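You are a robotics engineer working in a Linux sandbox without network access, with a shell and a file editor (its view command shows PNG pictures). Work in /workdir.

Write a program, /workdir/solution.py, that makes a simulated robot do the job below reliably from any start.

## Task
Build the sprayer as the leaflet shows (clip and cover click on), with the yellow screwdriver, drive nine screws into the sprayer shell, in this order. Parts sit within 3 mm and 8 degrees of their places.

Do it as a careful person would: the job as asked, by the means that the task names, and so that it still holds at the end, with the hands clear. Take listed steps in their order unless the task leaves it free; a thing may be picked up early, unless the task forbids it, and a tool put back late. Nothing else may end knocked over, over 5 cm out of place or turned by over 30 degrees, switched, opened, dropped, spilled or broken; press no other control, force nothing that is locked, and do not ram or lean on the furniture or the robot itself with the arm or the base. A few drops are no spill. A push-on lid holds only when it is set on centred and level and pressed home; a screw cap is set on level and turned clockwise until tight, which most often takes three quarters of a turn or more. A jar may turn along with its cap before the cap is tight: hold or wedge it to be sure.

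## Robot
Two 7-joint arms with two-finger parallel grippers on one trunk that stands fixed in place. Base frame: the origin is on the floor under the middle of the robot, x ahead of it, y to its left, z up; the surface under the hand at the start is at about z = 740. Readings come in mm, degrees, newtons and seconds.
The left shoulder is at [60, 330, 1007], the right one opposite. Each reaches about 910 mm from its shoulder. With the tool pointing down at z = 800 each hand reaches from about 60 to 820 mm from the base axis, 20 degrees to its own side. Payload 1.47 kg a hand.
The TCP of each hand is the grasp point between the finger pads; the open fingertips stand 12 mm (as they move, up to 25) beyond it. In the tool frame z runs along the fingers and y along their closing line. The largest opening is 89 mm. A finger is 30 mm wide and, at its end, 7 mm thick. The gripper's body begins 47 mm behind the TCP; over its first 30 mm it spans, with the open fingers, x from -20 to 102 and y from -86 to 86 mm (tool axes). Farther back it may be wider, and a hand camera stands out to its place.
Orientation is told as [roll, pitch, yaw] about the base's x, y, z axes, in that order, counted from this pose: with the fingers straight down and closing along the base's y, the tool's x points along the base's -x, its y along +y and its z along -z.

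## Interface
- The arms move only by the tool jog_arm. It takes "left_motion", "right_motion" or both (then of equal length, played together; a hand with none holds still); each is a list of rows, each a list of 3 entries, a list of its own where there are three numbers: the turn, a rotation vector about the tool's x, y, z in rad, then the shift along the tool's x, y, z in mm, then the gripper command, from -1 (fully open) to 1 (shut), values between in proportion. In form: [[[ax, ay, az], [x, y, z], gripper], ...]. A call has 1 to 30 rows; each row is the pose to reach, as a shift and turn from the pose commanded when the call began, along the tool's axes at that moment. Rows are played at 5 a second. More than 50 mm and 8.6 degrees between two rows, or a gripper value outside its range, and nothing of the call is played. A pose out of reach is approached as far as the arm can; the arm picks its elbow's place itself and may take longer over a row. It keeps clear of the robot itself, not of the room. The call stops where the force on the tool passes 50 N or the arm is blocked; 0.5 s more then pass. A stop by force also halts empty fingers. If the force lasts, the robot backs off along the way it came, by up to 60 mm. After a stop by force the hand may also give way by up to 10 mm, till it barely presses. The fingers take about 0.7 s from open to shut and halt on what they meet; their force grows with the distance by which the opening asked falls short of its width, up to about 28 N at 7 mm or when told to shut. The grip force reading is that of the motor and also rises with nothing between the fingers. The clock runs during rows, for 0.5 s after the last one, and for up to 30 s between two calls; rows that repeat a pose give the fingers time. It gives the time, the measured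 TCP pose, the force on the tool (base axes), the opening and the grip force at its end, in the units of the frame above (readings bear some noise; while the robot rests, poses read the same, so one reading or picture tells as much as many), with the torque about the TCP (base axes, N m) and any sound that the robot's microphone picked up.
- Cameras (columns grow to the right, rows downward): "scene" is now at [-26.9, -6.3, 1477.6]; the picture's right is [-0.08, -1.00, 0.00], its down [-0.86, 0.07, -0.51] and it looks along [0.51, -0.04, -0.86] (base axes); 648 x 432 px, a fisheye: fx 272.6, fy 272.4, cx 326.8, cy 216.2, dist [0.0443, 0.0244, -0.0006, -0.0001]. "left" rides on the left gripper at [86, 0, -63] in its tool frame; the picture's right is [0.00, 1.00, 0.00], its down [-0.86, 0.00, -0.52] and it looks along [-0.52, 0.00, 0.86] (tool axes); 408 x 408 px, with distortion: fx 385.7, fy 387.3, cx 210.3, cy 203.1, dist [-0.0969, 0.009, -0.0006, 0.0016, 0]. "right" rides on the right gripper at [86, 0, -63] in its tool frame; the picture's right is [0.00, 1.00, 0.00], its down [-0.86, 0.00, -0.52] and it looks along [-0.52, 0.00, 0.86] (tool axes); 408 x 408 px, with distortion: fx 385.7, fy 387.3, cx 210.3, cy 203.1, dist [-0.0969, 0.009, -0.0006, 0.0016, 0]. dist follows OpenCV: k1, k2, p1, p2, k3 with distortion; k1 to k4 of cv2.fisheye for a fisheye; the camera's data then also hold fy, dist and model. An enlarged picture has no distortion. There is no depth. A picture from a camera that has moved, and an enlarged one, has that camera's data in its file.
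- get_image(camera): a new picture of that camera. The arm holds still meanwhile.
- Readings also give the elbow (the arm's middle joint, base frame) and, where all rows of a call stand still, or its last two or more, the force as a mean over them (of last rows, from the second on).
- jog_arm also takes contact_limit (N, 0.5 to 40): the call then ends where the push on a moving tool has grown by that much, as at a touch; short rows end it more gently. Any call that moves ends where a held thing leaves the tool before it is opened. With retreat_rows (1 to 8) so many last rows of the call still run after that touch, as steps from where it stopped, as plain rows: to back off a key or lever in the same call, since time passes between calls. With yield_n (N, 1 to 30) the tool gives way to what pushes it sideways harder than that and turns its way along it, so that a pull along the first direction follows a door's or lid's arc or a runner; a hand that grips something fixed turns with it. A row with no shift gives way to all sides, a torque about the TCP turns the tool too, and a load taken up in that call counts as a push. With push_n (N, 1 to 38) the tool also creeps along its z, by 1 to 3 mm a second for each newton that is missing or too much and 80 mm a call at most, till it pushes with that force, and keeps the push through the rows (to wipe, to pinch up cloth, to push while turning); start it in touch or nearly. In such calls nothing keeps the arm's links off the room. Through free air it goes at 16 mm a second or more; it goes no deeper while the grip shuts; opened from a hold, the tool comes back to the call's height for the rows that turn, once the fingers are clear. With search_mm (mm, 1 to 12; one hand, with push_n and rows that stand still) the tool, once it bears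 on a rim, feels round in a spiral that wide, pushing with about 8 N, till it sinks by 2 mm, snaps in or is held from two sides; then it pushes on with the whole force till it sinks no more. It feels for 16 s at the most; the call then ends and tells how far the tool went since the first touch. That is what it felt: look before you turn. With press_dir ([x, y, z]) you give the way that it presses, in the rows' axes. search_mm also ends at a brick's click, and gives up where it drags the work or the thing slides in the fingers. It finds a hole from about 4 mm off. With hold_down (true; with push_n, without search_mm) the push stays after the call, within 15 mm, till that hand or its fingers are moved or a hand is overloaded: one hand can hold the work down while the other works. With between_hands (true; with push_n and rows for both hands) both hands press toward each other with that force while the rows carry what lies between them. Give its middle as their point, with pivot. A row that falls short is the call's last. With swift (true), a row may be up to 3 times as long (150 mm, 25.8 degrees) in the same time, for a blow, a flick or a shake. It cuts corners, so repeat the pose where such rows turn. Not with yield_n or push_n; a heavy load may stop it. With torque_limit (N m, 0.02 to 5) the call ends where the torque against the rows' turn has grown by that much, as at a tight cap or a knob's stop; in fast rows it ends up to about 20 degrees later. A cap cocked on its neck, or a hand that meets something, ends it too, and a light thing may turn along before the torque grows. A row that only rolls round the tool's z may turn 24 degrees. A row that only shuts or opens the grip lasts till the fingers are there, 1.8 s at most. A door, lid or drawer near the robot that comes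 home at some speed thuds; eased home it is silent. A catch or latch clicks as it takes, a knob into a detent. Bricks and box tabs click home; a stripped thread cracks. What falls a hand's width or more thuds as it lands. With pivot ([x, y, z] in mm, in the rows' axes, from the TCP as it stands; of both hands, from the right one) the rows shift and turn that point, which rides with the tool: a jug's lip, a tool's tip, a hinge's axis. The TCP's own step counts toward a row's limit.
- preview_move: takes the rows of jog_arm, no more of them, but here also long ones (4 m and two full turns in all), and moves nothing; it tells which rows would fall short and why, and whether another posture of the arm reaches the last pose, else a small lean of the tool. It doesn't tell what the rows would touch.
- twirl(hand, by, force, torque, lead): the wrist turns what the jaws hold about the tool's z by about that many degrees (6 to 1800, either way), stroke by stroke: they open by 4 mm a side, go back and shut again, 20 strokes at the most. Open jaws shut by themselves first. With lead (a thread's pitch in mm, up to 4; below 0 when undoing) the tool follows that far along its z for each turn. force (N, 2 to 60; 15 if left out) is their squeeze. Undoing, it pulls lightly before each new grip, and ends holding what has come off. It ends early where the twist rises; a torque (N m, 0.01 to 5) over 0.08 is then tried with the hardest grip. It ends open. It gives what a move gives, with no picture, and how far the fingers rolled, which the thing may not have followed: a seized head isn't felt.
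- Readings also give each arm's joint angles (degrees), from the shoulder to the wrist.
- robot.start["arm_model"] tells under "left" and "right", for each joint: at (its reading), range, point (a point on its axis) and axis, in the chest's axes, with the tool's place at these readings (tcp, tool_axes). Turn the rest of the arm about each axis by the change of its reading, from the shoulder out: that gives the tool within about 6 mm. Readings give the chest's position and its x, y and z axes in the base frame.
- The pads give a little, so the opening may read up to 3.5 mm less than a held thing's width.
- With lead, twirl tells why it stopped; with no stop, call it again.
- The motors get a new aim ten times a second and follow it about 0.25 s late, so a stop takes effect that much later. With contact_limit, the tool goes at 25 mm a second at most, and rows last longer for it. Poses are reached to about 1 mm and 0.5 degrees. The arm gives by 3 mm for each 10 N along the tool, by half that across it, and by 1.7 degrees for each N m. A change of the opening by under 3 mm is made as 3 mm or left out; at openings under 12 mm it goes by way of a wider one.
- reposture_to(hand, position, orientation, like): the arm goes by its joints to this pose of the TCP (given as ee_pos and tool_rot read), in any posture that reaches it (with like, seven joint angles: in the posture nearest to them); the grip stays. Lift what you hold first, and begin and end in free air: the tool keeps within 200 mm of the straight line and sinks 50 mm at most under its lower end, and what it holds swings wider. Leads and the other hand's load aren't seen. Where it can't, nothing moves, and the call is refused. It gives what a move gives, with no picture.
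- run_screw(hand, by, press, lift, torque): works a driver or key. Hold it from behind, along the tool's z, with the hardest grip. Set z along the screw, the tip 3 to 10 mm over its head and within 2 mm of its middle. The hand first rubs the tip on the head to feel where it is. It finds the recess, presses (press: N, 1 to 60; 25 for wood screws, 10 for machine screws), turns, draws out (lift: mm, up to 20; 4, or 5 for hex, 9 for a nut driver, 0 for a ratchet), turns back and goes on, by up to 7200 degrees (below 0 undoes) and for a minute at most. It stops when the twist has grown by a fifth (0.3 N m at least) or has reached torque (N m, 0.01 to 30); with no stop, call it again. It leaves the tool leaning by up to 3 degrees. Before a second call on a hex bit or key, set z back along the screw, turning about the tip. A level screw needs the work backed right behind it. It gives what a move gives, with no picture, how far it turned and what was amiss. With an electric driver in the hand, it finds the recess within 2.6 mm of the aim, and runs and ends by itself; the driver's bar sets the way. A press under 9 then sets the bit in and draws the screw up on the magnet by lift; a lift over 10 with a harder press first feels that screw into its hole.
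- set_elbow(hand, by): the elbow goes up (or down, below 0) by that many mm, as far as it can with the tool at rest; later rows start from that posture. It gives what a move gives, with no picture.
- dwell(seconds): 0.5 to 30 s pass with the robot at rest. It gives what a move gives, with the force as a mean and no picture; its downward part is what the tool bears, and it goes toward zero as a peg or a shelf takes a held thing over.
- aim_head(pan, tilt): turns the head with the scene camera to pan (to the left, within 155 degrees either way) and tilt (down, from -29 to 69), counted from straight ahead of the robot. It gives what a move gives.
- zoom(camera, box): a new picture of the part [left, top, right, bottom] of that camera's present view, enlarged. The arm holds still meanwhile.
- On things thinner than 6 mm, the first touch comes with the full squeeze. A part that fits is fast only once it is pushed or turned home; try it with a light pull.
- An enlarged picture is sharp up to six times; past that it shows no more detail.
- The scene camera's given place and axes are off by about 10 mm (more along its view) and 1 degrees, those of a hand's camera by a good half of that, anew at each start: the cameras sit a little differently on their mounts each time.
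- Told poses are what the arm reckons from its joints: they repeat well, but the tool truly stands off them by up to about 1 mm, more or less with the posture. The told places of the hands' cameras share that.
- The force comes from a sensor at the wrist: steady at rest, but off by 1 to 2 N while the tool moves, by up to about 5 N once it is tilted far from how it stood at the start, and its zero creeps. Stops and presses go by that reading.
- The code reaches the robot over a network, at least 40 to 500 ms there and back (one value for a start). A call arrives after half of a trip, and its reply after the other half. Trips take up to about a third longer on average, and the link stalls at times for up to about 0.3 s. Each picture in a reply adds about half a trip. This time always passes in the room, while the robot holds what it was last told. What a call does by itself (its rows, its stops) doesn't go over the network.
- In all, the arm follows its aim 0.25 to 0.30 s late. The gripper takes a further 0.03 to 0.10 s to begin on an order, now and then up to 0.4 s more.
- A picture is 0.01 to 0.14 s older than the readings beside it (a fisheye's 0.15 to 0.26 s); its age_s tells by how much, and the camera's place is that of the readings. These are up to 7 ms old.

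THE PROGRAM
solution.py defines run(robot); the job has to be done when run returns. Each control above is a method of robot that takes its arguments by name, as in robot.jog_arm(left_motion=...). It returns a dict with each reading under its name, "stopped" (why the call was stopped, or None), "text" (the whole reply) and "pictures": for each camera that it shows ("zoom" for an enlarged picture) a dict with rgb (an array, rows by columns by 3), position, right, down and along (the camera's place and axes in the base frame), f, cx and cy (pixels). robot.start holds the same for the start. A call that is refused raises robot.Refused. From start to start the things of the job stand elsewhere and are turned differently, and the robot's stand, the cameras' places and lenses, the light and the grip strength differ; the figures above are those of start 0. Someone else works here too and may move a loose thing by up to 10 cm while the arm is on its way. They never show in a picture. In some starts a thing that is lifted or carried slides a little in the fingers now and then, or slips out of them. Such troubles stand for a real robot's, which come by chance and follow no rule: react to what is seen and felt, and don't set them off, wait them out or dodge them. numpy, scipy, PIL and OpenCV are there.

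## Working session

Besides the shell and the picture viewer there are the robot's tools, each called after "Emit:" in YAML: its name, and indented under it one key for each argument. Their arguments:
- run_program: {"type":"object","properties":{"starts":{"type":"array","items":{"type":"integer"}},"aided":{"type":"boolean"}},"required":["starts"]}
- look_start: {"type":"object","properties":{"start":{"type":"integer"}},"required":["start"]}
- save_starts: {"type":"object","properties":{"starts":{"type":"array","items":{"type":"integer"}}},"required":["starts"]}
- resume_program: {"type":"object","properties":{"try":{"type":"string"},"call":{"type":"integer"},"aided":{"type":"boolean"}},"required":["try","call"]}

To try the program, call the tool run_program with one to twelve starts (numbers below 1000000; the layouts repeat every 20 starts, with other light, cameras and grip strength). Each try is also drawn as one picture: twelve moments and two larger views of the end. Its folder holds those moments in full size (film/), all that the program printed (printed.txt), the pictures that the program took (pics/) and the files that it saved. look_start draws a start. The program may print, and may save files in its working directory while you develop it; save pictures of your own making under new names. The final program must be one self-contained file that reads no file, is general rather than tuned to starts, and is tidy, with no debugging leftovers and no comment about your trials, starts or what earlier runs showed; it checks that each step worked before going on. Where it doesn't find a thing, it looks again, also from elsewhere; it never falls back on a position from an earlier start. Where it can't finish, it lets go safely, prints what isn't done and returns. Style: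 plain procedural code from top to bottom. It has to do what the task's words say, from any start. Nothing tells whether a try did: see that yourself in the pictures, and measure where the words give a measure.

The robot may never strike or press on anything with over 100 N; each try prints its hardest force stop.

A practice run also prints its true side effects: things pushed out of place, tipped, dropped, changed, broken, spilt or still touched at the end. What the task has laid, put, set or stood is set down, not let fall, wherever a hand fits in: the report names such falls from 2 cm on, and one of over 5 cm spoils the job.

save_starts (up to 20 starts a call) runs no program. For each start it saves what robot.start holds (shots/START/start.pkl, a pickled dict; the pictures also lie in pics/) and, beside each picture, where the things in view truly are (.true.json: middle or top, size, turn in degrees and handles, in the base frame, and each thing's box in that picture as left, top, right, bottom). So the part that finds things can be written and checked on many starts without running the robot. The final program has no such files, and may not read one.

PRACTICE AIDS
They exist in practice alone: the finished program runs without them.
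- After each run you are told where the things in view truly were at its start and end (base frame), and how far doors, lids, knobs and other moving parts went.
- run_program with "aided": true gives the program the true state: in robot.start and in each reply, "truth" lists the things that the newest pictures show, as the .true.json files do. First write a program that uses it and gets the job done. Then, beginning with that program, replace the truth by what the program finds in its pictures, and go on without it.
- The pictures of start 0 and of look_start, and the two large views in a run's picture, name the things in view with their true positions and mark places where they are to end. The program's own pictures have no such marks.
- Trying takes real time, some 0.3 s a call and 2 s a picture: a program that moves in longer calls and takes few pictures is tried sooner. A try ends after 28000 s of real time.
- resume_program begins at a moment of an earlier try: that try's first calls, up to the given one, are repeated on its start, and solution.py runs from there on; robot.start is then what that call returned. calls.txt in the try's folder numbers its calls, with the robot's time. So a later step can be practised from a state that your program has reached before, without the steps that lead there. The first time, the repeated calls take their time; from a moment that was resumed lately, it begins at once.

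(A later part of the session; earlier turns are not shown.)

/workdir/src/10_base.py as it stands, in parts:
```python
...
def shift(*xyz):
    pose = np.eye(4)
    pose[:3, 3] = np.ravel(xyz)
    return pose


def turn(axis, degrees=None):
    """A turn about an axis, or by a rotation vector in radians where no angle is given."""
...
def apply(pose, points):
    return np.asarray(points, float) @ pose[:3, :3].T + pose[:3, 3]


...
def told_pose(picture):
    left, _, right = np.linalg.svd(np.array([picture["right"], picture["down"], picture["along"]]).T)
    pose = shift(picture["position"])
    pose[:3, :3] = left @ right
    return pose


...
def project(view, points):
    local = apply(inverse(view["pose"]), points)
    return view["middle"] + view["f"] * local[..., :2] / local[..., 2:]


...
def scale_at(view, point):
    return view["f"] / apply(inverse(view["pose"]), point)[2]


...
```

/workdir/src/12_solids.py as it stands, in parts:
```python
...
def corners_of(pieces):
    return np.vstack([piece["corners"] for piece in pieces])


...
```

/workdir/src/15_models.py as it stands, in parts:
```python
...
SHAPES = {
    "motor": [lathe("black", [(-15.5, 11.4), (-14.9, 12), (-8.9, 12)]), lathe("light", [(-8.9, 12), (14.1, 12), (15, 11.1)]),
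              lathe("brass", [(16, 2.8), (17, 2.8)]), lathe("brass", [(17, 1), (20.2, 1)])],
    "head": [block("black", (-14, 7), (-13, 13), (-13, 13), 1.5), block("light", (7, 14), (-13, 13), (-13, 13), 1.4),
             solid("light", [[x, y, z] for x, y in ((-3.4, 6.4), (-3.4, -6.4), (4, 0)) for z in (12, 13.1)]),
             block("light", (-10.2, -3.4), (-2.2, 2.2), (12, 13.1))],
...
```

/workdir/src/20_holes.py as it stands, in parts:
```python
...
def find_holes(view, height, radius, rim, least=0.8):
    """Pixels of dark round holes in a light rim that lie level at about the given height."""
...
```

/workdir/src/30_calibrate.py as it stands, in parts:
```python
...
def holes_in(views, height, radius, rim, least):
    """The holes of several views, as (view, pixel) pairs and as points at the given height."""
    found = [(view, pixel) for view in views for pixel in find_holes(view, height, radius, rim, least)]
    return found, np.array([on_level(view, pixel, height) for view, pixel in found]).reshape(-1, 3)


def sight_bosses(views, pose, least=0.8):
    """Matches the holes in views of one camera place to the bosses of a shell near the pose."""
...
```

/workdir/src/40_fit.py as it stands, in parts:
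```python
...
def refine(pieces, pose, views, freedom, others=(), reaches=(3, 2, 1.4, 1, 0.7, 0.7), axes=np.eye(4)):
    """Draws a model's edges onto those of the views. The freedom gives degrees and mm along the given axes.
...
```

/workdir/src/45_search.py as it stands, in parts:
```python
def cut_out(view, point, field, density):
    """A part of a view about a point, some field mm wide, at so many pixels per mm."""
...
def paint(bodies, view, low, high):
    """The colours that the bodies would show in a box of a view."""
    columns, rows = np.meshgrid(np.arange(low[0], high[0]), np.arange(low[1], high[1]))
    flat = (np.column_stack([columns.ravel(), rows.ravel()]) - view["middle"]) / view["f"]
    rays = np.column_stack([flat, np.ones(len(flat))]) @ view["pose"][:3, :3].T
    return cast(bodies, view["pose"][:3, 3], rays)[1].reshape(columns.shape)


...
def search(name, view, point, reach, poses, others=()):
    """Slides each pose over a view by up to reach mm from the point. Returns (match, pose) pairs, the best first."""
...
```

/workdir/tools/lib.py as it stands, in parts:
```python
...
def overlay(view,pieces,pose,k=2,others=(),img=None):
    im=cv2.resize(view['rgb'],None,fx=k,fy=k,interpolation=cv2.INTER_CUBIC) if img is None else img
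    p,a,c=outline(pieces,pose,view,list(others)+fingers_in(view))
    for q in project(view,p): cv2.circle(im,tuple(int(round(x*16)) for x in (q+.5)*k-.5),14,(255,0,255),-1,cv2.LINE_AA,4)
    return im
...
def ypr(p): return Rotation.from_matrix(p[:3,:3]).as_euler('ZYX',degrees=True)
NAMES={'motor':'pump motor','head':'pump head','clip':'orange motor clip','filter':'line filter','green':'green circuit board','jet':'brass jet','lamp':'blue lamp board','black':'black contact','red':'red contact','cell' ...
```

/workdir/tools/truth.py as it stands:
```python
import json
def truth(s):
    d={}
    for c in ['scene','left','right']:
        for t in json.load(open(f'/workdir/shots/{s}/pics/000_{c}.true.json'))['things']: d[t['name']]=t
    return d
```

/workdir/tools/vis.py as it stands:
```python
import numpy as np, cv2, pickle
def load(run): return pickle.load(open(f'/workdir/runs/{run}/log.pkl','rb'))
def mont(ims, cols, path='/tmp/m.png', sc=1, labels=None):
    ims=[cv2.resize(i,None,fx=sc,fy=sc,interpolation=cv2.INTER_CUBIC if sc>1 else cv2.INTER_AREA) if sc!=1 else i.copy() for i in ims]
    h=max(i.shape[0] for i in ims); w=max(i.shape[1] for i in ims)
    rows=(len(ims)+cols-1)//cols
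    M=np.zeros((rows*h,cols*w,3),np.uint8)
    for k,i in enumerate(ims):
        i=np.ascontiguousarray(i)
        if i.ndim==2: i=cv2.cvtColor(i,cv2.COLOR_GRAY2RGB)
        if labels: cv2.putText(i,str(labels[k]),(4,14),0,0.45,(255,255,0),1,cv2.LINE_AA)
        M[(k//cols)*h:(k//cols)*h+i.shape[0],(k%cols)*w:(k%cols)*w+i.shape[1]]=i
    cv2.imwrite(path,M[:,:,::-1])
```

Emit:
run_program:
  starts: [21,22,23,24,25,26,27,28,29,30]

```text
start 21: the program ran to its end; ended at 154 s after 112 calls; force stops 0; side effects: none; picture: runs/013_start21/film.png
truly, at the start (base frame, mm): pump motor middle [548.0, 293.0, 760.0], turned -93.0 degrees; pump head middle [345.0, 173.0, 757.0], turned -43.0 degrees; green circuit board middle [546.0, 157.0, 763.0], turned -90.0 degrees; line filter middle [481.0, 293.0, 758.0], turned -93.0 degrees; brass jet middle [481.0, 222.0, 755.0], turned 90.0 degrees; blue lamp board middle [481.0, 153.0, 761.0], turned -90.0 degrees; red contact middle [433.0, 247.0, 762.0], turned -90.0 degrees; black contact middle [383.0, 247.0, 762.0], turned -90.0 degrees; sprayer cell middle [407.0, 303.0, 757.0], turned -90.0 degrees; teal micro switch middle [553.0, 366.0, 750.0], turned 71.0 degrees; orange motor clip middle [600.0, 334.0, 749.0], turned -18.0 degrees; sprayer cover middle [561.0, -424.0, 753.0], turned 78.0 degrees; yellow screwdriver middle [633.0, -293.0, 757.0], turned 89.0 degrees; sprayer shell middle [419.0, -39.0, 771.0], turned 148.0 degrees; grey parts board middle [471.0, 225.0, 749.0], turned -90.0 degrees; leaflet middle [756.0, 82.0, 873.0], turned -84.0 degrees
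truly, at the end (base frame, mm): pump motor middle [548.0, 293.0, 760.0], turned -93.0 degrees; pump head middle [345.0, 173.0, 757.0], turned -43.0 degrees; green circuit board middle [546.0, 157.0, 763.0], turned -90.0 degrees; line filter middle [481.0, 293.0, 758.0], turned -93.0 degrees; brass jet middle [481.0, 222.0, 755.0], turned 90.0 degrees; blue lamp board middle [481.0, 153.0, 761.0], turned -90.0 degrees; red contact middle [433.0, 247.0, 762.0], turned -90.0 degrees; black contact middle [383.0, 247.0, 762.0], turned -90.0 degrees; sprayer cell middle [407.0, 303.0, 757.0], turned -90.0 degrees; teal micro switch middle [553.0, 366.0, 750.0], turned 71.0 degrees; orange motor clip middle [600.0, 334.0, 749.0], turned -18.0 degrees; sprayer cover middle [561.0, -424.0, 753.0], turned 78.0 degrees; yellow screwdriver middle [633.0, -293.0, 757.0], turned 89.0 degrees; sprayer shell middle [419.0, -39.0, 771.0], turned 148.0 degrees; grey parts board middle [471.0, 225.0, 749.0], turned -90.0 degrees

start 22: the program crashed; ended at 73 s after 79 calls; force stops 0; side effects: none; picture: runs/013_start22/film.png
truly, at the start (base frame, mm): pump motor middle [619.0, 350.0, 760.0], turned -111.0 degrees; pump head middle [478.0, 285.0, 759.0], turned -44.0 degrees; green circuit board middle [579.0, 220.0, 763.0], turned -106.0 degrees; line filter middle [555.0, 369.0, 758.0], turned -111.0 degrees; brass jet middle [535.0, 301.0, 755.0], turned 74.0 degrees; blue lamp board middle [516.0, 234.0, 761.0], turned -106.0 degrees; red contact middle [496.0, 338.0, 762.0], turned -106.0 degrees; black contact middle [448.0, 352.0, 762.0], turned -106.0 degrees; sprayer cell middle [487.0, 399.0, 757.0], turned -106.0 degrees; orange motor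 clip middle [686.0, 46.0, 746.0], turned -121.0 degrees; sprayer cover middle [462.0, -274.0, 753.0], turned -131.0 degrees; yellow screwdriver middle [727.0, -186.0, 757.0], turned 41.0 degrees; sprayer shell middle [503.0, 0.0, 771.0], turned -90.0 degrees; grey parts board middle [526.0, 307.0, 749.0], turned -106.0 degrees; leaflet middle [822.0, 164.0, 873.0], turned -89.0 degrees
truly, at the end (base frame, mm): pump motor middle [619.0, 350.0, 760.0], turned -111.0 degrees; pump head middle [478.0, 285.0, 759.0], turned -44.0 degrees; green circuit board middle [579.0, 220.0, 763.0], turned -106.0 degrees; line filter middle [555.0, 369.0, 758.0], turned -111.0 degrees; brass jet middle [535.0, 301.0, 755.0], turned 74.0 degrees; blue lamp board middle [516.0, 234.0, 761.0], turned -106.0 degrees; red contact middle [496.0, 338.0, 762.0], turned -106.0 degrees; black contact middle [448.0, 352.0, 762.0], turned -106.0 degrees; sprayer cell middle [487.0, 399.0, 757.0], turned -106.0 degrees; orange motor clip middle [686.0, 46.0, 746.0], turned -121.0 degrees; sprayer cover middle [462.0, -274.0, 753.0], turned -131.0 degrees; yellow screwdriver middle [727.0, -186.0, 757.0], turned 41.0 degrees; sprayer shell middle [503.0, 0.0, 771.0], turned -90.0 degrees; grey parts board middle [526.0, 307.0, 749.0], turned -106.0 degrees
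Traceback (most recent call last):
  File "solution.py", line 1406, in run
    calibrate(views)
    ~~~~~~~~~^^^^^^^
  File "solution.py", line 656, in calibrate
    raise Trouble(f"the {hand} camera did not make out the shell")
<run_path>.Trouble: the right camera did not make out the shell

start 23: the program ran to its end; ended at 168 s after 118 calls; force stops 0; side effects: none; picture: runs/013_start23/film.png
truly, at the start (base frame, mm): pump motor middle [640.0, 192.0, 760.0], turned -104.0 degrees; pump head middle [695.0, 105.0, 756.0], turned -31.0 degrees; green circuit board middle [641.0, 56.0, 763.0], turned -89.0 degrees; line filter middle [573.0, 191.0, 758.0], turned -104.0 degrees; brass jet middle [574.0, 120.0, 755.0], turned 92.0 degrees; blue lamp board middle [576.0, 51.0, 761.0], turned -89.0 degrees; red contact middle [526.0, 144.0, 762.0], turned -89.0 degrees; black contact middle [476.0, 143.0, 762.0], turned -89.0 degrees; sprayer cell middle [499.0, 199.0, 757.0], turned -89.0 degrees; teal micro switch middle [394.0, -132.0, 750.0], turned -39.0 degrees; orange motor clip middle [388.0, -248.0, 746.0], turned 128.0 degrees; sprayer cover middle [546.0, -547.0, 753.0], turned -126.0 degrees; yellow screwdriver middle [472.0, -351.0, 763.0], turned -49.0 degrees; sprayer shell middle [553.0, -200.0, 771.0], turned -90.0 degrees; grey parts board middle [564.0, 122.0, 749.0], turned -89.0 degrees
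truly, at the end (base frame, mm): pump motor middle [640.0, 192.0, 760.0], turned -104.0 degrees; pump head middle [695.0, 105.0, 756.0], turned -31.0 degrees; green circuit board middle [641.0, 56.0, 763.0], turned -89.0 degrees; line filter middle [573.0, 191.0, 758.0], turned -104.0 degrees; brass jet middle [574.0, 120.0, 755.0], turned 92.0 degrees; blue lamp board middle [576.0, 51.0, 761.0], turned -89.0 degrees; red contact middle [526.0, 144.0, 762.0], turned -89.0 degrees; black contact middle [476.0, 143.0, 762.0], turned -89.0 degrees; sprayer cell middle [499.0, 199.0, 757.0], turned -89.0 degrees; orange motor clip middle [388.0, -248.0, 746.0], turned 128.0 degrees; sprayer cover middle [546.0, -547.0, 753.0], turned -126.0 degrees; yellow screwdriver middle [472.0, -351.0, 763.0], turned -49.0 degrees; sprayer shell middle [553.0, -200.0, 771.0], turned -90.0 degrees

start 24: the program ran to its end; ended at 161 s after 109 calls; force stops 0; side effects: none; picture: runs/013_start24/film.png
truly, at the start (base frame, mm): pump motor middle [595.0, 175.0, 760.0], turned -102.0 degrees; pump head middle [402.0, 109.0, 759.0], turned 88.0 degrees; green circuit board middle [559.0, 43.0, 763.0], turned -105.0 degrees; line filter middle [530.0, 191.0, 758.0], turned -102.0 degrees; brass jet middle [512.0, 123.0, 755.0], turned 75.0 degrees; blue lamp board middle [495.0, 56.0, 761.0], turned -105.0 degrees; red contact middle [472.0, 159.0, 762.0], turned -105.0 degrees; black contact middle [424.0, 172.0, 762.0], turned -105.0 degrees; sprayer cell middle [461.0, 220.0, 757.0], turned -105.0 degrees; orange motor clip middle [360.0, -56.0, 746.0], turned -6.0 degrees; sprayer cover middle [461.0, -555.0, 753.0], turned -119.0 degrees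; yellow screwdriver middle [369.0, -208.0, 763.0], turned -99.0 degrees; sprayer shell middle [503.0, -200.0, 771.0], turned -90.0 degrees; grey parts board middle [503.0, 128.0, 749.0], turned -105.0 degrees
truly, at the end (base frame, mm): pump motor middle [595.0, 175.0, 760.0], turned -102.0 degrees; pump head middle [402.0, 109.0, 759.0], turned 88.0 degrees; green circuit board middle [559.0, 43.0, 763.0], turned -105.0 degrees; line filter middle [530.0, 191.0, 758.0], turned -102.0 degrees; brass jet middle [512.0, 123.0, 755.0], turned 75.0 degrees; blue lamp board middle [495.0, 56.0, 761.0], turned -105.0 degrees; red contact middle [472.0, 159.0, 762.0], turned -105.0 degrees; black contact middle [424.0, 172.0, 762.0], turned -105.0 degrees; sprayer cell middle [461.0, 220.0, 757.0], turned -105.0 degrees; teal micro switch middle [316.0, -151.0, 750.0], turned 54.0 degrees; sprayer cover middle [461.0, -555.0, 753.0], turned -119.0 degrees; yellow screwdriver middle [369.0, -208.0, 763.0], turned -99.0 degrees; sprayer shell middle [503.0, -200.0, 771.0], turned -90.0 degrees

start 25: the program ran to its end; ended at 200 s after 113 calls; force stops 0; side effects: none; picture: runs/013_start25/film.png
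truly, at the start (base frame, mm): pump motor middle [560.0, 246.0, 760.0], turned -102.0 degrees; pump head middle [345.0, -142.0, 753.0], turned -61.0 degrees; green circuit board middle [556.0, 110.0, 763.0], turned -91.0 degrees; line filter middle [493.0, 247.0, 758.0], turned -102.0 degrees; brass jet middle [492.0, 176.0, 755.0], turned 90.0 degrees; blue lamp board middle [491.0, 107.0, 761.0], turned -91.0 degrees; red contact middle [445.0, 202.0, 762.0], turned -91.0 degrees; black contact middle [395.0, 203.0, 762.0], turned -91.0 degrees; sprayer cell middle [420.0, 259.0, 757.0], turned -91.0 degrees; teal micro switch middle [520.0, 346.0, 750.0], turned 57.0 degrees; orange motor clip middle [724.0, 124.0, 746.0], turned 31.0 degrees; sprayer cover middle [467.0, -398.0, 753.0], turned 61.0 degrees; yellow screwdriver middle [715.0, -334.0, 757.0], turned -26.0 degrees; sprayer shell middle [503.0, -100.0, 771.0], turned -90.0 degrees; grey parts board middle [482.0, 180.0, 749.0], turned -91.0 degrees; leaflet middle [862.0, 34.0, 873.0], turned -89.0 degrees
truly, at the end (base frame, mm): pump motor middle [560.0, 246.0, 760.0], turned -102.0 degrees; pump head middle [345.0, -142.0, 753.0], turned -61.0 degrees; green circuit board middle [556.0, 110.0, 763.0], turned -91.0 degrees; line filter middle [493.0, 247.0, 758.0], turned -102.0 degrees; brass jet middle [492.0, 176.0, 755.0], turned 90.0 degrees; blue lamp board middle [491.0, 107.0, 761.0], turned -91.0 degrees; red contact middle [445.0, 202.0, 762.0], turned -91.0 degrees; black contact middle [395.0, 203.0, 762.0], turned -91.0 degrees; sprayer cell middle [420.0, 259.0, 757.0], turned -91.0 degrees; teal micro switch middle [520.0, 346.0, 750.0], turned 57.0 degrees; orange motor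 clip middle [724.0, 124.0, 746.0], turned 31.0 degrees; sprayer cover middle [467.0, -398.0, 753.0], turned 61.0 degrees; yellow screwdriver middle [715.0, -334.0, 757.0], turned -26.0 degrees; sprayer shell middle [503.0, -100.0, 771.0], turned -90.0 degrees

start 26: the program ran to its end; ended at 176 s after 115 calls; force stops 0; side effects: none; picture: runs/013_start26/film.png
truly, at the start (base frame, mm): pump motor middle [589.0, 219.0, 760.0], turned -89.0 degrees; pump head middle [559.0, 36.0, 759.0], turned -75.0 degrees; green circuit board middle [621.0, 87.0, 763.0], turned -75.0 degrees; line filter middle [524.0, 202.0, 758.0], turned -89.0 degrees; brass jet middle [542.0, 134.0, 755.0], turned 105.0 degrees; blue lamp board middle [559.0, 67.0, 761.0], turned -75.0 degrees; red contact middle [489.0, 146.0, 762.0], turned -75.0 degrees; black contact middle [441.0, 133.0, 762.0], turned -75.0 degrees; sprayer cell middle [450.0, 193.0, 757.0], turned -75.0 degrees; teal micro switch middle [709.0, 0.0, 750.0], turned -128.0 degrees; orange motor clip middle [699.0, -85.0, 746.0], turned -26.0 degrees; sprayer cover middle [485.0, -540.0, 753.0], turned -81.0 degrees; yellow screwdriver middle [725.0, -263.0, 757.0], turned 49.0 degrees; sprayer shell middle [553.0, -150.0, 771.0], turned -90.0 degrees; grey parts board middle [531.0, 134.0, 749.0], turned -75.0 degrees
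truly, at the end (base frame, mm): pump motor middle [589.0, 219.0, 760.0], turned -89.0 degrees; pump head middle [559.0, 36.0, 759.0], turned -75.0 degrees; green circuit board middle [621.0, 87.0, 763.0], turned -75.0 degrees; line filter middle [524.0, 202.0, 758.0], turned -89.0 degrees; brass jet middle [542.0, 134.0, 755.0], turned 105.0 degrees; blue lamp board middle [559.0, 67.0, 761.0], turned -75.0 degrees; red contact middle [489.0, 146.0, 762.0], turned -75.0 degrees; black contact middle [441.0, 133.0, 762.0], turned -75.0 degrees; sprayer cell middle [450.0, 193.0, 757.0], turned -75.0 degrees; teal micro switch middle [709.0, 0.0, 750.0], turned -128.0 degrees; orange motor clip middle [699.0, -85.0, 746.0], turned -26.0 degrees; sprayer cover middle [485.0, -540.0, 753.0], turned -81.0 degrees; yellow screwdriver middle [725.0, -263.0, 757.0], turned 49.0 degrees; sprayer shell middle [553.0, -150.0, 771.0], turned -90.0 degrees

start 27: the program ran to its end; ended at 213 s after 118 calls; force stops 0; side effects: none; picture: runs/013_start27/film.png
truly, at the start (base frame, mm): pump motor middle [625.0, 248.0, 760.0], turned -112.0 degrees; pump head middle [702.0, -37.0, 753.0], turned 45.0 degrees; green circuit board middle [595.0, 116.0, 763.0], turned -102.0 degrees; line filter middle [559.0, 262.0, 758.0], turned -112.0 degrees; brass jet middle [545.0, 192.0, 755.0], turned 79.0 degrees; blue lamp board middle [531.0, 125.0, 761.0], turned -102.0 degrees; red contact middle [503.0, 227.0, 762.0], turned -102.0 degrees; black contact middle [454.0, 237.0, 762.0], turned -102.0 degrees; sprayer cell middle [488.0, 287.0, 757.0], turned -102.0 degrees; teal micro switch middle [590.0, 243.0, 756.0], turned 79.0 degrees;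 orange motor clip middle [699.0, 65.0, 746.0], turned 28.0 degrees; sprayer cover middle [528.0, -515.0, 753.0], turned -41.0 degrees; yellow screwdriver middle [712.0, -224.0, 757.0], turned 170.0 degrees; sprayer shell middle [553.0, -100.0, 771.0], turned -90.0 degrees; grey parts board middle [535.0, 197.0, 749.0], turned -102.0 degrees
truly, at the end (base frame, mm): pump motor middle [625.0, 248.0, 760.0], turned -112.0 degrees; pump head middle [702.0, -37.0, 753.0], turned 45.0 degrees; green circuit board middle [595.0, 116.0, 763.0], turned -102.0 degrees; line filter middle [559.0, 262.0, 758.0], turned -112.0 degrees; brass jet middle [545.0, 192.0, 755.0], turned 79.0 degrees; red contact middle [503.0, 227.0, 762.0], turned -102.0 degrees; black contact middle [454.0, 237.0, 762.0], turned -102.0 degrees; sprayer cell middle [488.0, 287.0, 757.0], turned -102.0 degrees; teal micro switch middle [590.0, 243.0, 756.0], turned 79.0 degrees; sprayer cover middle [528.0, -515.0, 753.0], turned -41.0 degrees; yellow screwdriver middle [712.0, -224.0, 757.0], turned 170.0 degrees; sprayer shell middle [553.0, -100.0, 771.0], turned -90.0 degrees

start 28: the program ran to its end; ended at 196 s after 117 calls; force stops 0; side effects: none; picture: runs/013_start28/film.png
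truly, at the start (base frame, mm): pump motor middle [660.0, 238.0, 760.0], turned -89.0 degrees; pump head middle [487.0, -29.0, 753.0], turned 141.0 degrees; green circuit board middle [687.0, 105.0, 763.0], turned -78.0 degrees; line filter middle [595.0, 224.0, 758.0], turned -89.0 degrees; brass jet middle [610.0, 155.0, 755.0], turned 103.0 degrees; blue lamp board middle [625.0, 87.0, 761.0], turned -78.0 degrees; red contact middle [558.0, 169.0, 762.0], turned -78.0 degrees; black contact middle [509.0, 158.0, 762.0], turned -78.0 degrees; sprayer cell middle [520.0, 218.0, 757.0], turned -78.0 degrees; teal micro switch middle [523.0, -125.0, 750.0], turned 107.0 degrees; orange motor clip middle [743.0, 68.0, 749.0], turned -37.0 degrees; sprayer cover middle [607.0, -462.0, 753.0], turned 21.0 degrees; yellow screwdriver middle [495.0, -233.0, 757.0], turned 31.0 degrees; sprayer shell middle [653.0, -150.0, 771.0], turned -90.0 degrees; grey parts board middle [599.0, 155.0, 749.0], turned -78.0 degrees
truly, at the end (base frame, mm): pump motor middle [660.0, 238.0, 760.0], turned -89.0 degrees; pump head middle [487.0, -29.0, 753.0], turned 141.0 degrees; green circuit board middle [687.0, 105.0, 763.0], turned -78.0 degrees; line filter middle [595.0, 224.0, 758.0], turned -89.0 degrees; brass jet middle [610.0, 155.0, 755.0], turned 103.0 degrees; blue lamp board middle [625.0, 87.0, 761.0], turned -78.0 degrees; red contact middle [558.0, 169.0, 762.0], turned -78.0 degrees; black contact middle [509.0, 158.0, 762.0], turned -78.0 degrees; sprayer cell middle [520.0, 218.0, 757.0], turned -78.0 degrees; teal micro switch middle [523.0, -125.0, 750.0], turned 107.0 degrees; orange motor clip middle [743.0, 68.0, 749.0], turned -37.0 degrees; sprayer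 cover middle [607.0, -462.0, 753.0], turned 21.0 degrees; yellow screwdriver middle [495.0, -233.0, 757.0], turned 31.0 degrees; sprayer shell middle [653.0, -150.0, 771.0], turned -90.0 degrees

start 29: the program ran to its end; ended at 177 s after 113 calls; force stops 0; side effects: none; picture: runs/013_start29/film.png
truly, at the start (base frame, mm): pump motor middle [492.0, 348.0, 760.0], turned -97.0 degrees; pump head middle [366.0, 0.0, 753.0], turned -64.0 degrees; green circuit board middle [499.0, 212.0, 763.0], turned -86.0 degrees; line filter middle [426.0, 344.0, 758.0], turned -97.0 degrees; brass jet middle [430.0, 273.0, 755.0], turned 94.0 degrees; red contact middle [381.0, 295.0, 762.0], turned -86.0 degrees; sprayer cell middle [351.0, 349.0, 757.0], turned -86.0 degrees; teal micro switch middle [648.0, 247.0, 750.0], turned -145.0 degrees; orange motor clip middle [339.0, 433.0, 746.0], turned -60.0 degrees; sprayer cover middle [439.0, -255.0, 753.0], turned -178.0 degrees; yellow screwdriver middle [674.0, -54.0, 757.0], turned -23.0 degrees; sprayer shell middle [503.0, 0.0, 771.0], turned -90.0 degrees; grey parts board middle [419.0, 275.0, 749.0], turned -86.0 degrees; leaflet middle [823.0, 117.0, 873.0], turned -88.0 degrees
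truly, at the end (base frame, mm): pump motor middle [492.0, 348.0, 760.0], turned -97.0 degrees; pump head middle [366.0, 0.0, 753.0], turned -64.0 degrees; green circuit board middle [499.0, 212.0, 763.0], turned -86.0 degrees; line filter middle [426.0, 344.0, 758.0], turned -97.0 degrees; brass jet middle [430.0, 273.0, 755.0], turned 94.0 degrees; red contact middle [381.0, 295.0, 762.0], turned -86.0 degrees; sprayer cell middle [351.0, 349.0, 757.0], turned -86.0 degrees; teal micro switch middle [648.0, 247.0, 750.0], turned -145.0 degrees; orange motor clip middle [339.0, 433.0, 746.0], turned -60.0 degrees; sprayer cover middle [439.0, -255.0, 753.0], turned -178.0 degrees; yellow screwdriver middle [674.0, -54.0, 757.0], turned -23.0 degrees; sprayer shell middle [503.0, 0.0, 771.0], turned -90.0 degrees; grey parts board middle [419.0, 275.0, 749.0], turned -86.0 degrees

start 30: the program ran to its end; ended at 185 s after 115 calls; force stops 0; side effects: none; picture: runs/013_start30/film.png
truly, at the start (base frame, mm): pump motor middle [634.0, 215.0, 760.0], turned -116.0 degrees; pump head middle [358.0, 58.0, 753.0], turned 98.0 degrees; green circuit board middle [596.0, 84.0, 763.0], turned -105.0 degrees; line filter middle [569.0, 233.0, 758.0], turned -116.0 degrees; brass jet middle [551.0, 164.0, 755.0], turned 75.0 degrees; blue lamp board middle [532.0, 98.0, 761.0], turned -105.0 degrees; red contact middle [511.0, 201.0, 762.0], turned -105.0 degrees; black contact middle [463.0, 214.0, 762.0], turned -105.0 degrees; sprayer cell middle [501.0, 262.0, 757.0], turned -105.0 degrees; teal micro switch middle [388.0, -36.0, 750.0], turned 52.0 degrees; orange motor clip middle [720.0, -74.0, 746.0], turned 24.0 degrees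; sprayer cover middle [503.0, -455.0, 753.0], turned 109.0 degrees; yellow screwdriver middle [428.0, -213.0, 757.0], turned -177.0 degrees; sprayer shell middle [553.0, -150.0, 771.0], turned -90.0 degrees; grey parts board middle [541.0, 170.0, 749.0], turned -105.0 degrees
truly, at the end (base frame, mm): pump motor middle [634.0, 215.0, 760.0], turned -116.0 degrees; pump head middle [358.0, 58.0, 753.0], turned 98.0 degrees; green circuit board middle [596.0, 84.0, 763.0], turned -105.0 degrees; line filter middle [569.0, 233.0, 758.0], turned -116.0 degrees; brass jet middle [551.0, 164.0, 755.0], turned 75.0 degrees; blue lamp board middle [532.0, 98.0, 761.0], turned -105.0 degrees; red contact middle [511.0, 201.0, 762.0], turned -105.0 degrees; black contact middle [463.0, 214.0, 762.0], turned -105.0 degrees; sprayer cell middle [501.0, 262.0, 757.0], turned -105.0 degrees; teal micro switch middle [388.0, -36.0, 750.0], turned 52.0 degrees; orange motor clip middle [720.0, -74.0, 746.0], turned 24.0 degrees; sprayer cover middle [503.0, -455.0, 753.0], turned 109.0 degrees; yellow screwdriver middle [428.0, -213.0, 757.0], turned -177.0 degrees; sprayer shell middle [553.0, -150.0, 771.0], turned -90.0 degrees
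```

```bash
cd /workdir; cat > tools/chk.py <<'E'
exec(open('/workdir/tools/lib.py').read())
from truth import truth
import os,re
for d in sys.argv[1:]:
    s=int(d.split('start')[1]); T=truth(s%20)
    if not os.path.exists(d+'/log.pkl'): continue
    st=pickle.load(open(d+'/log.pkl','rb'))[-1]['state']
    txt=open(d+'/out.txt').read()
    out=[]
    for n in ('head','clip','switch','green','lamp','cover','driver'):
        m=re.search(r'inspect %s (\w)\w+ ([-\d.]+)'%n,txt)
        if n in st['things'] and NAMES[n] in T:
            p=st['things'][n]; c=corners_of(SHAPES[n]); e=apply(p,(c.min(0)+c.max(0))/2)-T[NAMES[n]]['centre']
            out.append('%s %s %.1f,%.1f,%.1f'%(n,m and m.group(1)+m.group(2),*e))
        else: out.append(n+' MISSING')
    print(s,' | '.join(out), 'rep',txt.count('reposture'))
E
python3 tools/chk.py runs/013_start*; grep -h "travel\|TROUBLE" runs/013_start*/out.txt | cut -c1-260 | sort | uniq -c | sort -rn | head -20; cat runs/013_start22/out.txt
```

```text
21 head r1.87 0.5,-0.4,-0.1 | clip l1.7 -0.2,-0.8,0.6 | switch l1.67 0.6,-0.1,2.5 | green l1.1 0.5,-0.2,-0.7 | lamp MISSING | cover r1.2 -1.4,-0.4,3.3 | driver r1.6 0.4,-0.5,1.0 rep 1
22 head MISSING | clip MISSING | switch MISSING | green MISSING | lamp MISSING | cover MISSING | driver MISSING rep 0
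23 head l1.28 -0.5,-0.2,-0.1 | clip r1.95 -0.2,0.0,0.6 | switch r1.89 -0.1,0.5,0.8 | green l1.0 -0.9,0.4,-0.0 | lamp r1.43 -0.8,-0.7,0.2 | cover r1.23 -0.1,-0.5,2.6 | driver r1.53 0.3,0.2,0.0 rep 2
24 head r1.02 131.1,-395.4,1.5 | clip r1.93 -0.2,0.1,0.0 | switch MISSING | green l1.22 1.0,1.0,-1.4 | lamp l1.35 0.5,-0.8,-0.1 | cover r1.01 55.7,359.9,5.3 | driver r1.56 -0.2,-0.0,0.2 rep 0
25 head r1.7 -0.2,-0.9,-0.1 | clip l1.85 -0.1,-0.1,0.9 | switch l1.92 0.1,-0.2,1.2 | green l0.99 -0.4,0.2,-0.0 | lamp l1.43 0.2,-0.2,0.6 | cover r1.15 -1.2,0.2,2.2 | driver r1.58 -0.3,-0.1,-0.6 rep 1
26 head r1.07 29.3,-281.4,1.6 | clip r1.89 1.1,1.2,-0.1 | switch r1.64 0.1,0.5,0.7 | green l1.35 0.0,1.0,1.1 | lamp l1.28 0.2,0.2,0.7 | cover r1.36 1.3,0.6,2.2 | driver r1.64 0.7,1.2,0.1 rep 2
27 head r1.47 1.3,0.8,-0.4 | clip r1.49 0.1,0.8,-0.5 | switch l1.56 0.1,-0.0,0.7 | green l1.59 0.4,-0.5,0.1 | lamp l1.61 -0.2,-0.8,-0.1 | cover r1.39 0.8,1.2,1.4 | driver r1.63 1.1,-0.2,-0.3 rep 2
28 head r1.9 0.4,-0.2,0.1 | clip l1.89 0.2,-0.8,0.3 | switch r1.92 0.4,-0.4,0.3 | green l1.14 0.2,-0.4,0.2 | lamp l1.46 -0.2,-0.8,0.8 | cover r1.04 1.6,-4.1,-1.3 | driver r1.48 -0.4,-0.2,-0.1 rep 2
29 head l1.24 48.7,48.4,5.0 | clip l1.91 0.5,0.9,0.2 | switch l1.61 0.4,0.8,-0.2 | green l1.19 0.3,0.2,-1.6 | lamp MISSING | cover r1.2 -0.3,0.4,1.7 | driver r1.58 0.1,1.0,0.3 rep 1
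30 head r1.77 -0.2,0.3,0.3 | clip r1.81 0.9,0.3,0.9 | switch r1.45 0.6,0.4,0.9 | green l1.43 0.5,0.3,-0.3 | lamp l1.32 0.2,-1.2,1.0 | cover r1.28 -0.2,0.6,2.2 | driver r1.47 0.4,0.3,-0.2 rep 2
     13 travel True None 
```

View /workdir/runs/013_start22/film.png

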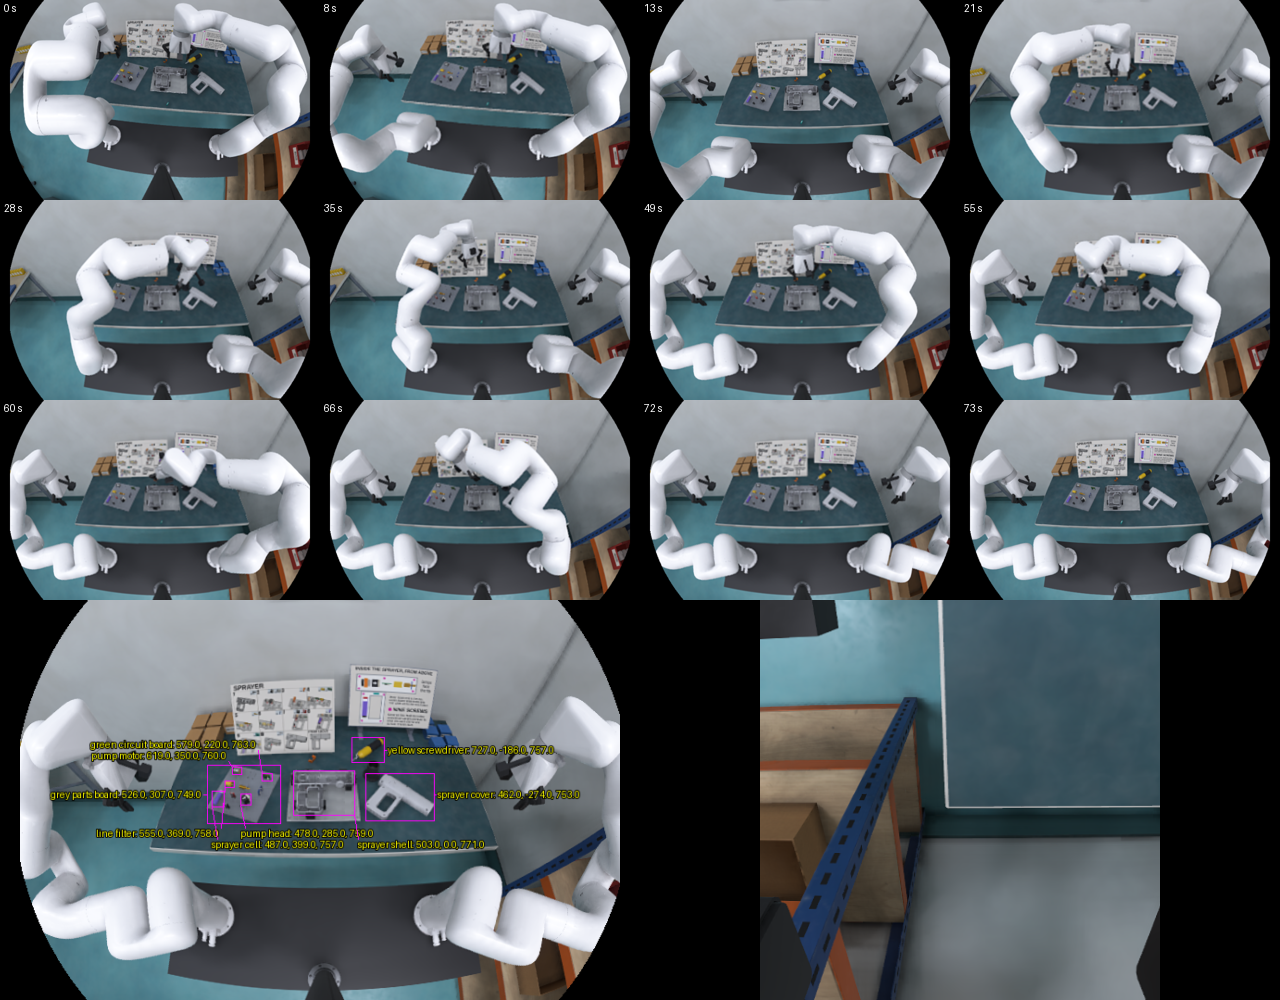

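```bash
cd /workdir; ls runs/013_start22/pics | head -5; ls runs/013_start22/pics | wc -l; cat runs/013_start22/pics/$(ls runs/013_start22/pics | tail -2 | head -1) | head -c 600; cat > /tmp/b.py <<'E'
exec(open('/workdir/tools/lib.py').read())
fs=sorted(glob.glob('runs/013_start22/pics/*zoom.png'))
print(len(fs))
mont([cv2.imread(f)[:,:,::-1] for f in fs[-24:]],8,'/tmp/m.png',0.5)
E
python3 /tmp/b.py
```

```text
000_left.json
000_left.png
000_right.json
000_right.png
000_scene.json
124
{"position": [502.9, -1.5, 1099.6], "right": [-0.9663, -0.2575, -0.0003], "down": [-0.2575, 0.9663, -0.0014], "along": [0.0007, -0.0013, -1.0], "f": 1033.6, "cx": -16.8, "cy": -27.3, "age_s": 0.049}58
```

View /tmp/m.png

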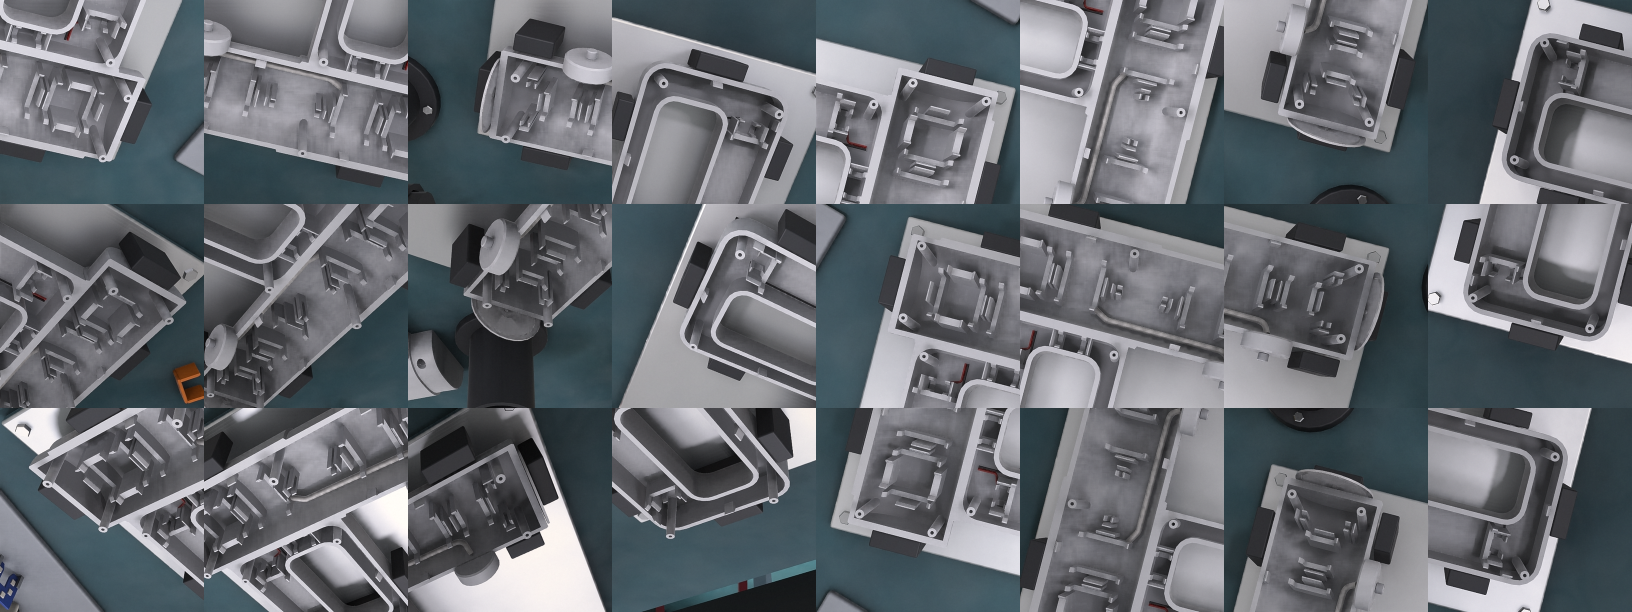

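```bash
cd /workdir; cat >> tools/lib.py <<'E'
import json
def pic(f,camera='right'):
    j=json.load(open(f[:-4]+'.json')); t=told_pose(j)
    return dict(camera=camera,rgb=cv2.imread(f)[:,:,::-1].copy(),told=t,pose=t,f=j['f'],middle=np.array([j['cx'],j['cy']]),hands={})
def say(*a): print(*[np.round(x, 2).tolist() if isinstance(x, (np.ndarray, float)) else x for x in a])
def keep(v,t): return v
def ypr_(p): return ypr(p)
E
cat > /tmp/b.py <<'E'
exec(open('/workdir/tools/lib.py').read())
fs=sorted(glob.glob('runs/013_start22/pics/*zoom.png'))[-24:]
S=shift(503,0,771.65)@turn(Z,-90)
ims=[]
for k in range(6):
    vs=[pic(f) for f in fs[4*k:4*k+4]]
    for least in (0.8,0.7,0.6):
        found,pts=holes_in(vs,789,1.0,2.2,least)
        print(k,least,len(found),len(sight_bosses(vs,S,least)),end=' | ')
    print()
    for v in vs[:2]:
        for p in find_holes(v,789,1,2.2,0.6)[:2]: ims.append(cv2.getRectSubPix(v['rgb'],(30,30),tuple(map(float,p))))
mont(ims,12,'/tmp/m.png',4)
E
python3 /tmp/b.py
```

```text
0 0.8 9 3 | 0 0.7 9 3 | 0 0.6 12 3 | 
1 0.8 9 4 | 1 0.7 9 4 | 1 0.6 10 4 | 
2 0.8 9 0 | 2 0.7 10 0 | 2 0.6 13 0 | 
3 0.8 9 4 | 3 0.7 9 4 | 3 0.6 10 4 | 
4 0.8 9 0 | 4 0.7 11 0 | 4 0.6 12 0 | 
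5 0.8 9 4 | 5 0.7 9 4 | 5 0.6 11 4 | 
```

View /tmp/m.png

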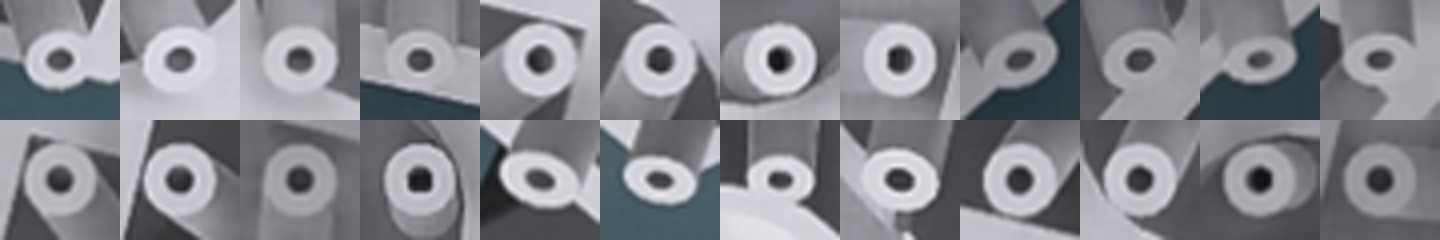

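```bash
cd /workdir; cat > /tmp/b.py <<'E'
exec(open('/workdir/tools/lib.py').read())
from truth import truth
ims=[];lab=[]
for s,n in ((24,'head'),(26,'head'),(29,'head'),(23,'head'),(24,'switch'),(24,'cover')):
    L=load('013_start%d'%s); st=L[-1]['state']; vs=[v for v in L if v['tag']=='survey']
    T=truth(s%20)
    pts=[np.array(T[NAMES[n]]['centre']) if NAMES[n] in T else np.array([316,-151,750.])]+[st['things'][n][:3,3] if n in st['things'] else np.array([500,0,740.])]
    for p in pts:
        v=min(vs,key=lambda v:np.abs(project(v,p)-np.array(v['rgb'].shape[1::-1])/2).max())
        ims.append(cut_out(v,p,100 if n!='cover' else 330,2.6 if n!='cover' else 0.79)['rgb']); lab.append('%d %s'%(s,n))
mont(ims,6,'/tmp/m.png',1,lab)
print(vs[0]['rgb'].shape, scale_at(vs[2],np.array([490,0,740.])))
E
python3 /tmp/b.py; grep -h found runs/013_start{24,26,29}/out.txt | tr '\n' ' '
```

```text
(648, 648, 3) 1.6603147515431254
found driver 1.68 found holder 1.28 found cover 1.33 found cell 1.74 found clip 1.86 found switch 0.93 found head 1.63 found driver 1.67 found holder 1.47 found cover 1.11 found cell 1.74 found clip 1.71 found switch 1.39 found head 1.61 found driver 1.7 found holder 1.41 found cover 1.49 found cell 1.69 found clip 1.83 found switch 1.68 found head 1.55 
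```

View /tmp/m.png

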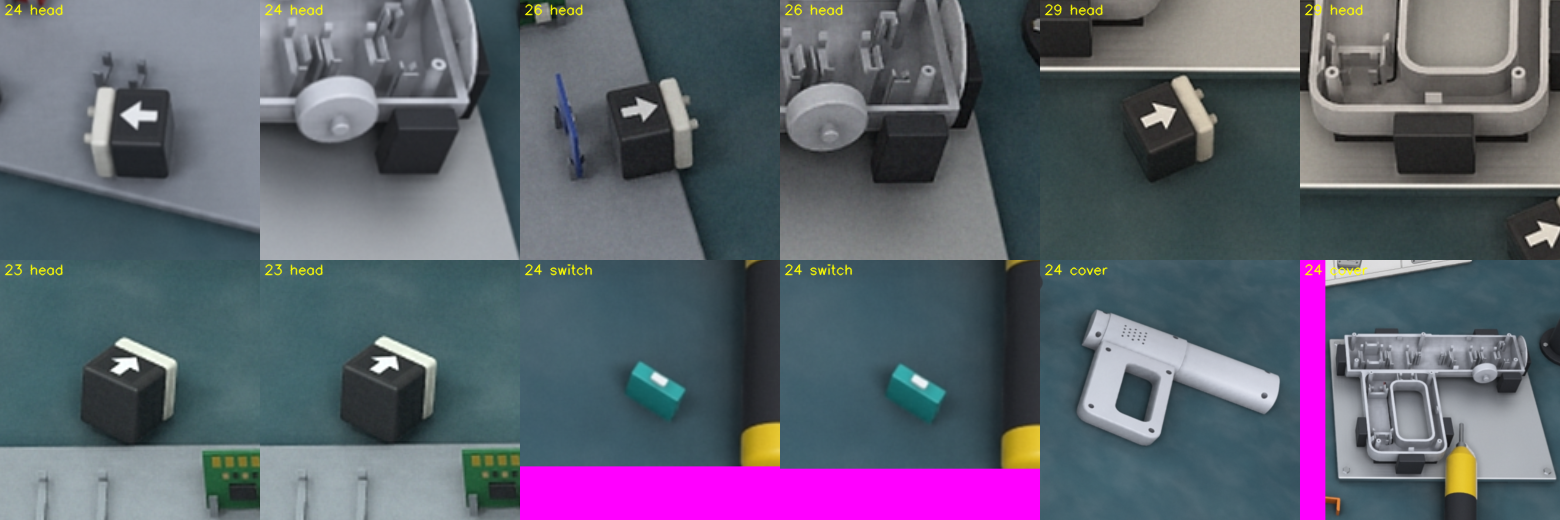

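```bash
cd /workdir; cat > /tmp/b.py <<'E'
exec(open('/workdir/tools/lib.py').read())
def hsv(px): return cv2.cvtColor((px/255).astype(np.float32)[None],cv2.COLOR_RGB2HSV)[0]
for s in (21,23,24,25,26,27,28,29,30):
    L=load('013_start%d'%s); st=L[-1]['state']; vs=[v for v in L if v['tag']=='survey']
    fs=sorted(glob.glob('runs/013_start%d/pics/*zoom.png'%s))
    gains={}
    for cam,ims in (('left',[pic(f)['rgb'] for f in fs[10:34]]),('right',[pic(f)['rgb'] for f in fs[34:58]]),('scene',[cut_out(min(vs,key=lambda v:np.abs(project(v,st['things']['shell'][:3,3])-324).max()),st['things']['shell'][:3,3],200,1.5)['rgb']])):
        px=np.vstack([i.reshape(-1,3) for i in ims]).astype(float); h=hsv(px); ok=(h[:,1]<0.25)&(h[:,2]>0.4)&(h[:,2]<0.93)
        m=np.median(px[ok]/px[ok].mean(1,keepdims=True),0); gains[cam]=1/m
    out=[]
    for n,c in (('switch','teal'),('green','green'),('clip','orange'),('lamp','blue'),('driver','yellow'),('switch','')):
        p=st['things'][n]
        for v in [v for v in L if v['tag']==n][:1]+([min(vs,key=lambda v:np.abs(project(v,p[:3,3])-324).max())] if n=='switch' else []):
            q=project(v,apply(p,corners_of(SHAPES[n]))); sz=v['rgb'].shape[0]
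            lo=np.clip(q.min(0).astype(int),0,sz); hi=np.clip(q.max(0).astype(int),0,sz)
            m=paint([(SHAPES[n],p)],v,lo,hi)==c; px=v['rgb'][lo[1]:hi[1],lo[0]:hi[0]][m].astype(float)
            a=np.median(hsv(px),0); b=np.median(hsv(px*gains[v['camera']]),0)
            out.append('%s %3d/%3d s%.2f/%.2f'%(c[:2],a[0],b[0],a[1],b[1]))
    print(s,np.round(gains['scene'],2),np.round(gains['left'],2),'|'.join(out))
E
python3 /tmp/b.py
```

```text
21 [0.96 1.   1.04] [0.94 1.   1.07] te 167/174 s0.68/0.70|te 172/176 s0.69/0.70|gr 120/135 s0.39/0.42|or  23/ 25 s0.83/0.81|bl 231/228 s0.28/0.37|ye  45/ 46 s0.81/0.80| 167/188 s0.16/0.24| 181/188 s0.24/0.30
23 [1.04 0.98 0.98] [0.91 1.02 1.09] te 175/175 s0.72/0.72|te 176/176 s0.67/0.65|gr 100/134 s0.26/0.26|or  25/ 24 s0.80/0.80|bl 225/225 s0.62/0.61|ye  48/ 46 s0.79/0.80| 187/188 s0.26/0.24| 188/188 s0.36/0.32
24 [1.03 1.01 0.96] [0.98 1.02 1.  ] te 177/176 s0.73/0.74|te 181/176 s0.72/0.71|gr 139/139 s0.44/0.46|or  25/ 24 s0.73/0.75|bl 230/227 s0.48/0.49|ye  47/ 45 s0.73/0.76| 192/189 s0.30/0.32| 197/190 s0.37/0.31
25 [1.01 0.99 1.01] [0.99 0.99 1.02] te 173/175 s0.70/0.70|te 174/176 s0.70/0.69|gr 135/140 s0.28/0.29|or  24/ 24 s0.82/0.82|bl 227/227 s0.35/0.37|ye  45/ 46 s0.83/0.82| 179/187 s0.24/0.26| 187/190 s0.36/0.36
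26 [1.02 1.   0.98] [1.02 1.01 0.97] te 177/175 s0.65/0.63|te 178/176 s0.80/0.80|gr 140/135 s0.36/0.36|or  24/ 23 s0.71/0.73|bl 227/226 s0.34/0.31|ye  48/ 46 s0.77/0.79| 190/186 s0.32/0.28| 191/188 s0.37/0.35
27 [0.99 1.01 1.01] [0.98 1.01 1.01] te 175/175 s0.56/0.57|te 176/176 s0.64/0.65|gr 136/138 s0.42/0.43|or  24/ 23 s0.65/0.68|bl 229/227 s0.42/0.44|ye  49/ 46 s0.76/0.78| 210/194 s0.03/0.06| 210/202 s0.06/0.08
28 [0.98 1.   1.03] [0.98 0.99 1.03] te 172/175 s0.73/0.73|te 173/175 s0.73/0.74|gr 134/138 s0.54/0.54|or  24/ 25 s0.84/0.83|bl 226/227 s0.46/0.49|ye  45/ 46 s0.80/0.79| 183/187 s0.26/0.29| 183/188 s0.24/0.27
29 [0.96 1.   1.05] [0.93 1.02 1.06] te 168/173 s0.41/0.46|te 172/176 s0.63/0.65|gr 120/135 s0.35/0.38|or  22/ 24 s0.82/0.80|bl 228/226 s0.57/0.62|ye  44/ 46 s0.80/0.79| 172/183 s0.15/0.24| 176/186 s0.26/0.32
30 [0.98 1.01 1.01] [0.95 1.01 1.04] te 178/176 s0.74/0.75|te 175/175 s0.67/0.68|gr 127/135 s0.43/0.45|or  22/ 23 s0.73/0.72|bl 233/228 s0.34/0.39|ye  43/ 45 s0.75/0.75| 195/189 s0.30/0.31| 187/187 s0.29/0.31
```

```bash
cd /workdir; cat > /tmp/b.py <<'E'
exec(open('/workdir/tools/lib.py').read())
L=load('011_start0'); vs=[v for v in L if 'cover' in v['tag']]
p=shift(447,-427,753.5)@turn(Z,-128)
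p,sh=refine(SHAPES['cover'],p,vs,np.array([.1,.1,5,5,5,.1]))
print(p[:3,3],ypr(p),sh)
mont([overlay(v,SHAPES['cover'],p) for v in vs],2,'/tmp/m.png',0.85)
E
python3 /tmp/b.py
```

```text
[ 447.06 -426.42  754.13] [-128.5     0.19   -0.03] 0.4022560588490036
```

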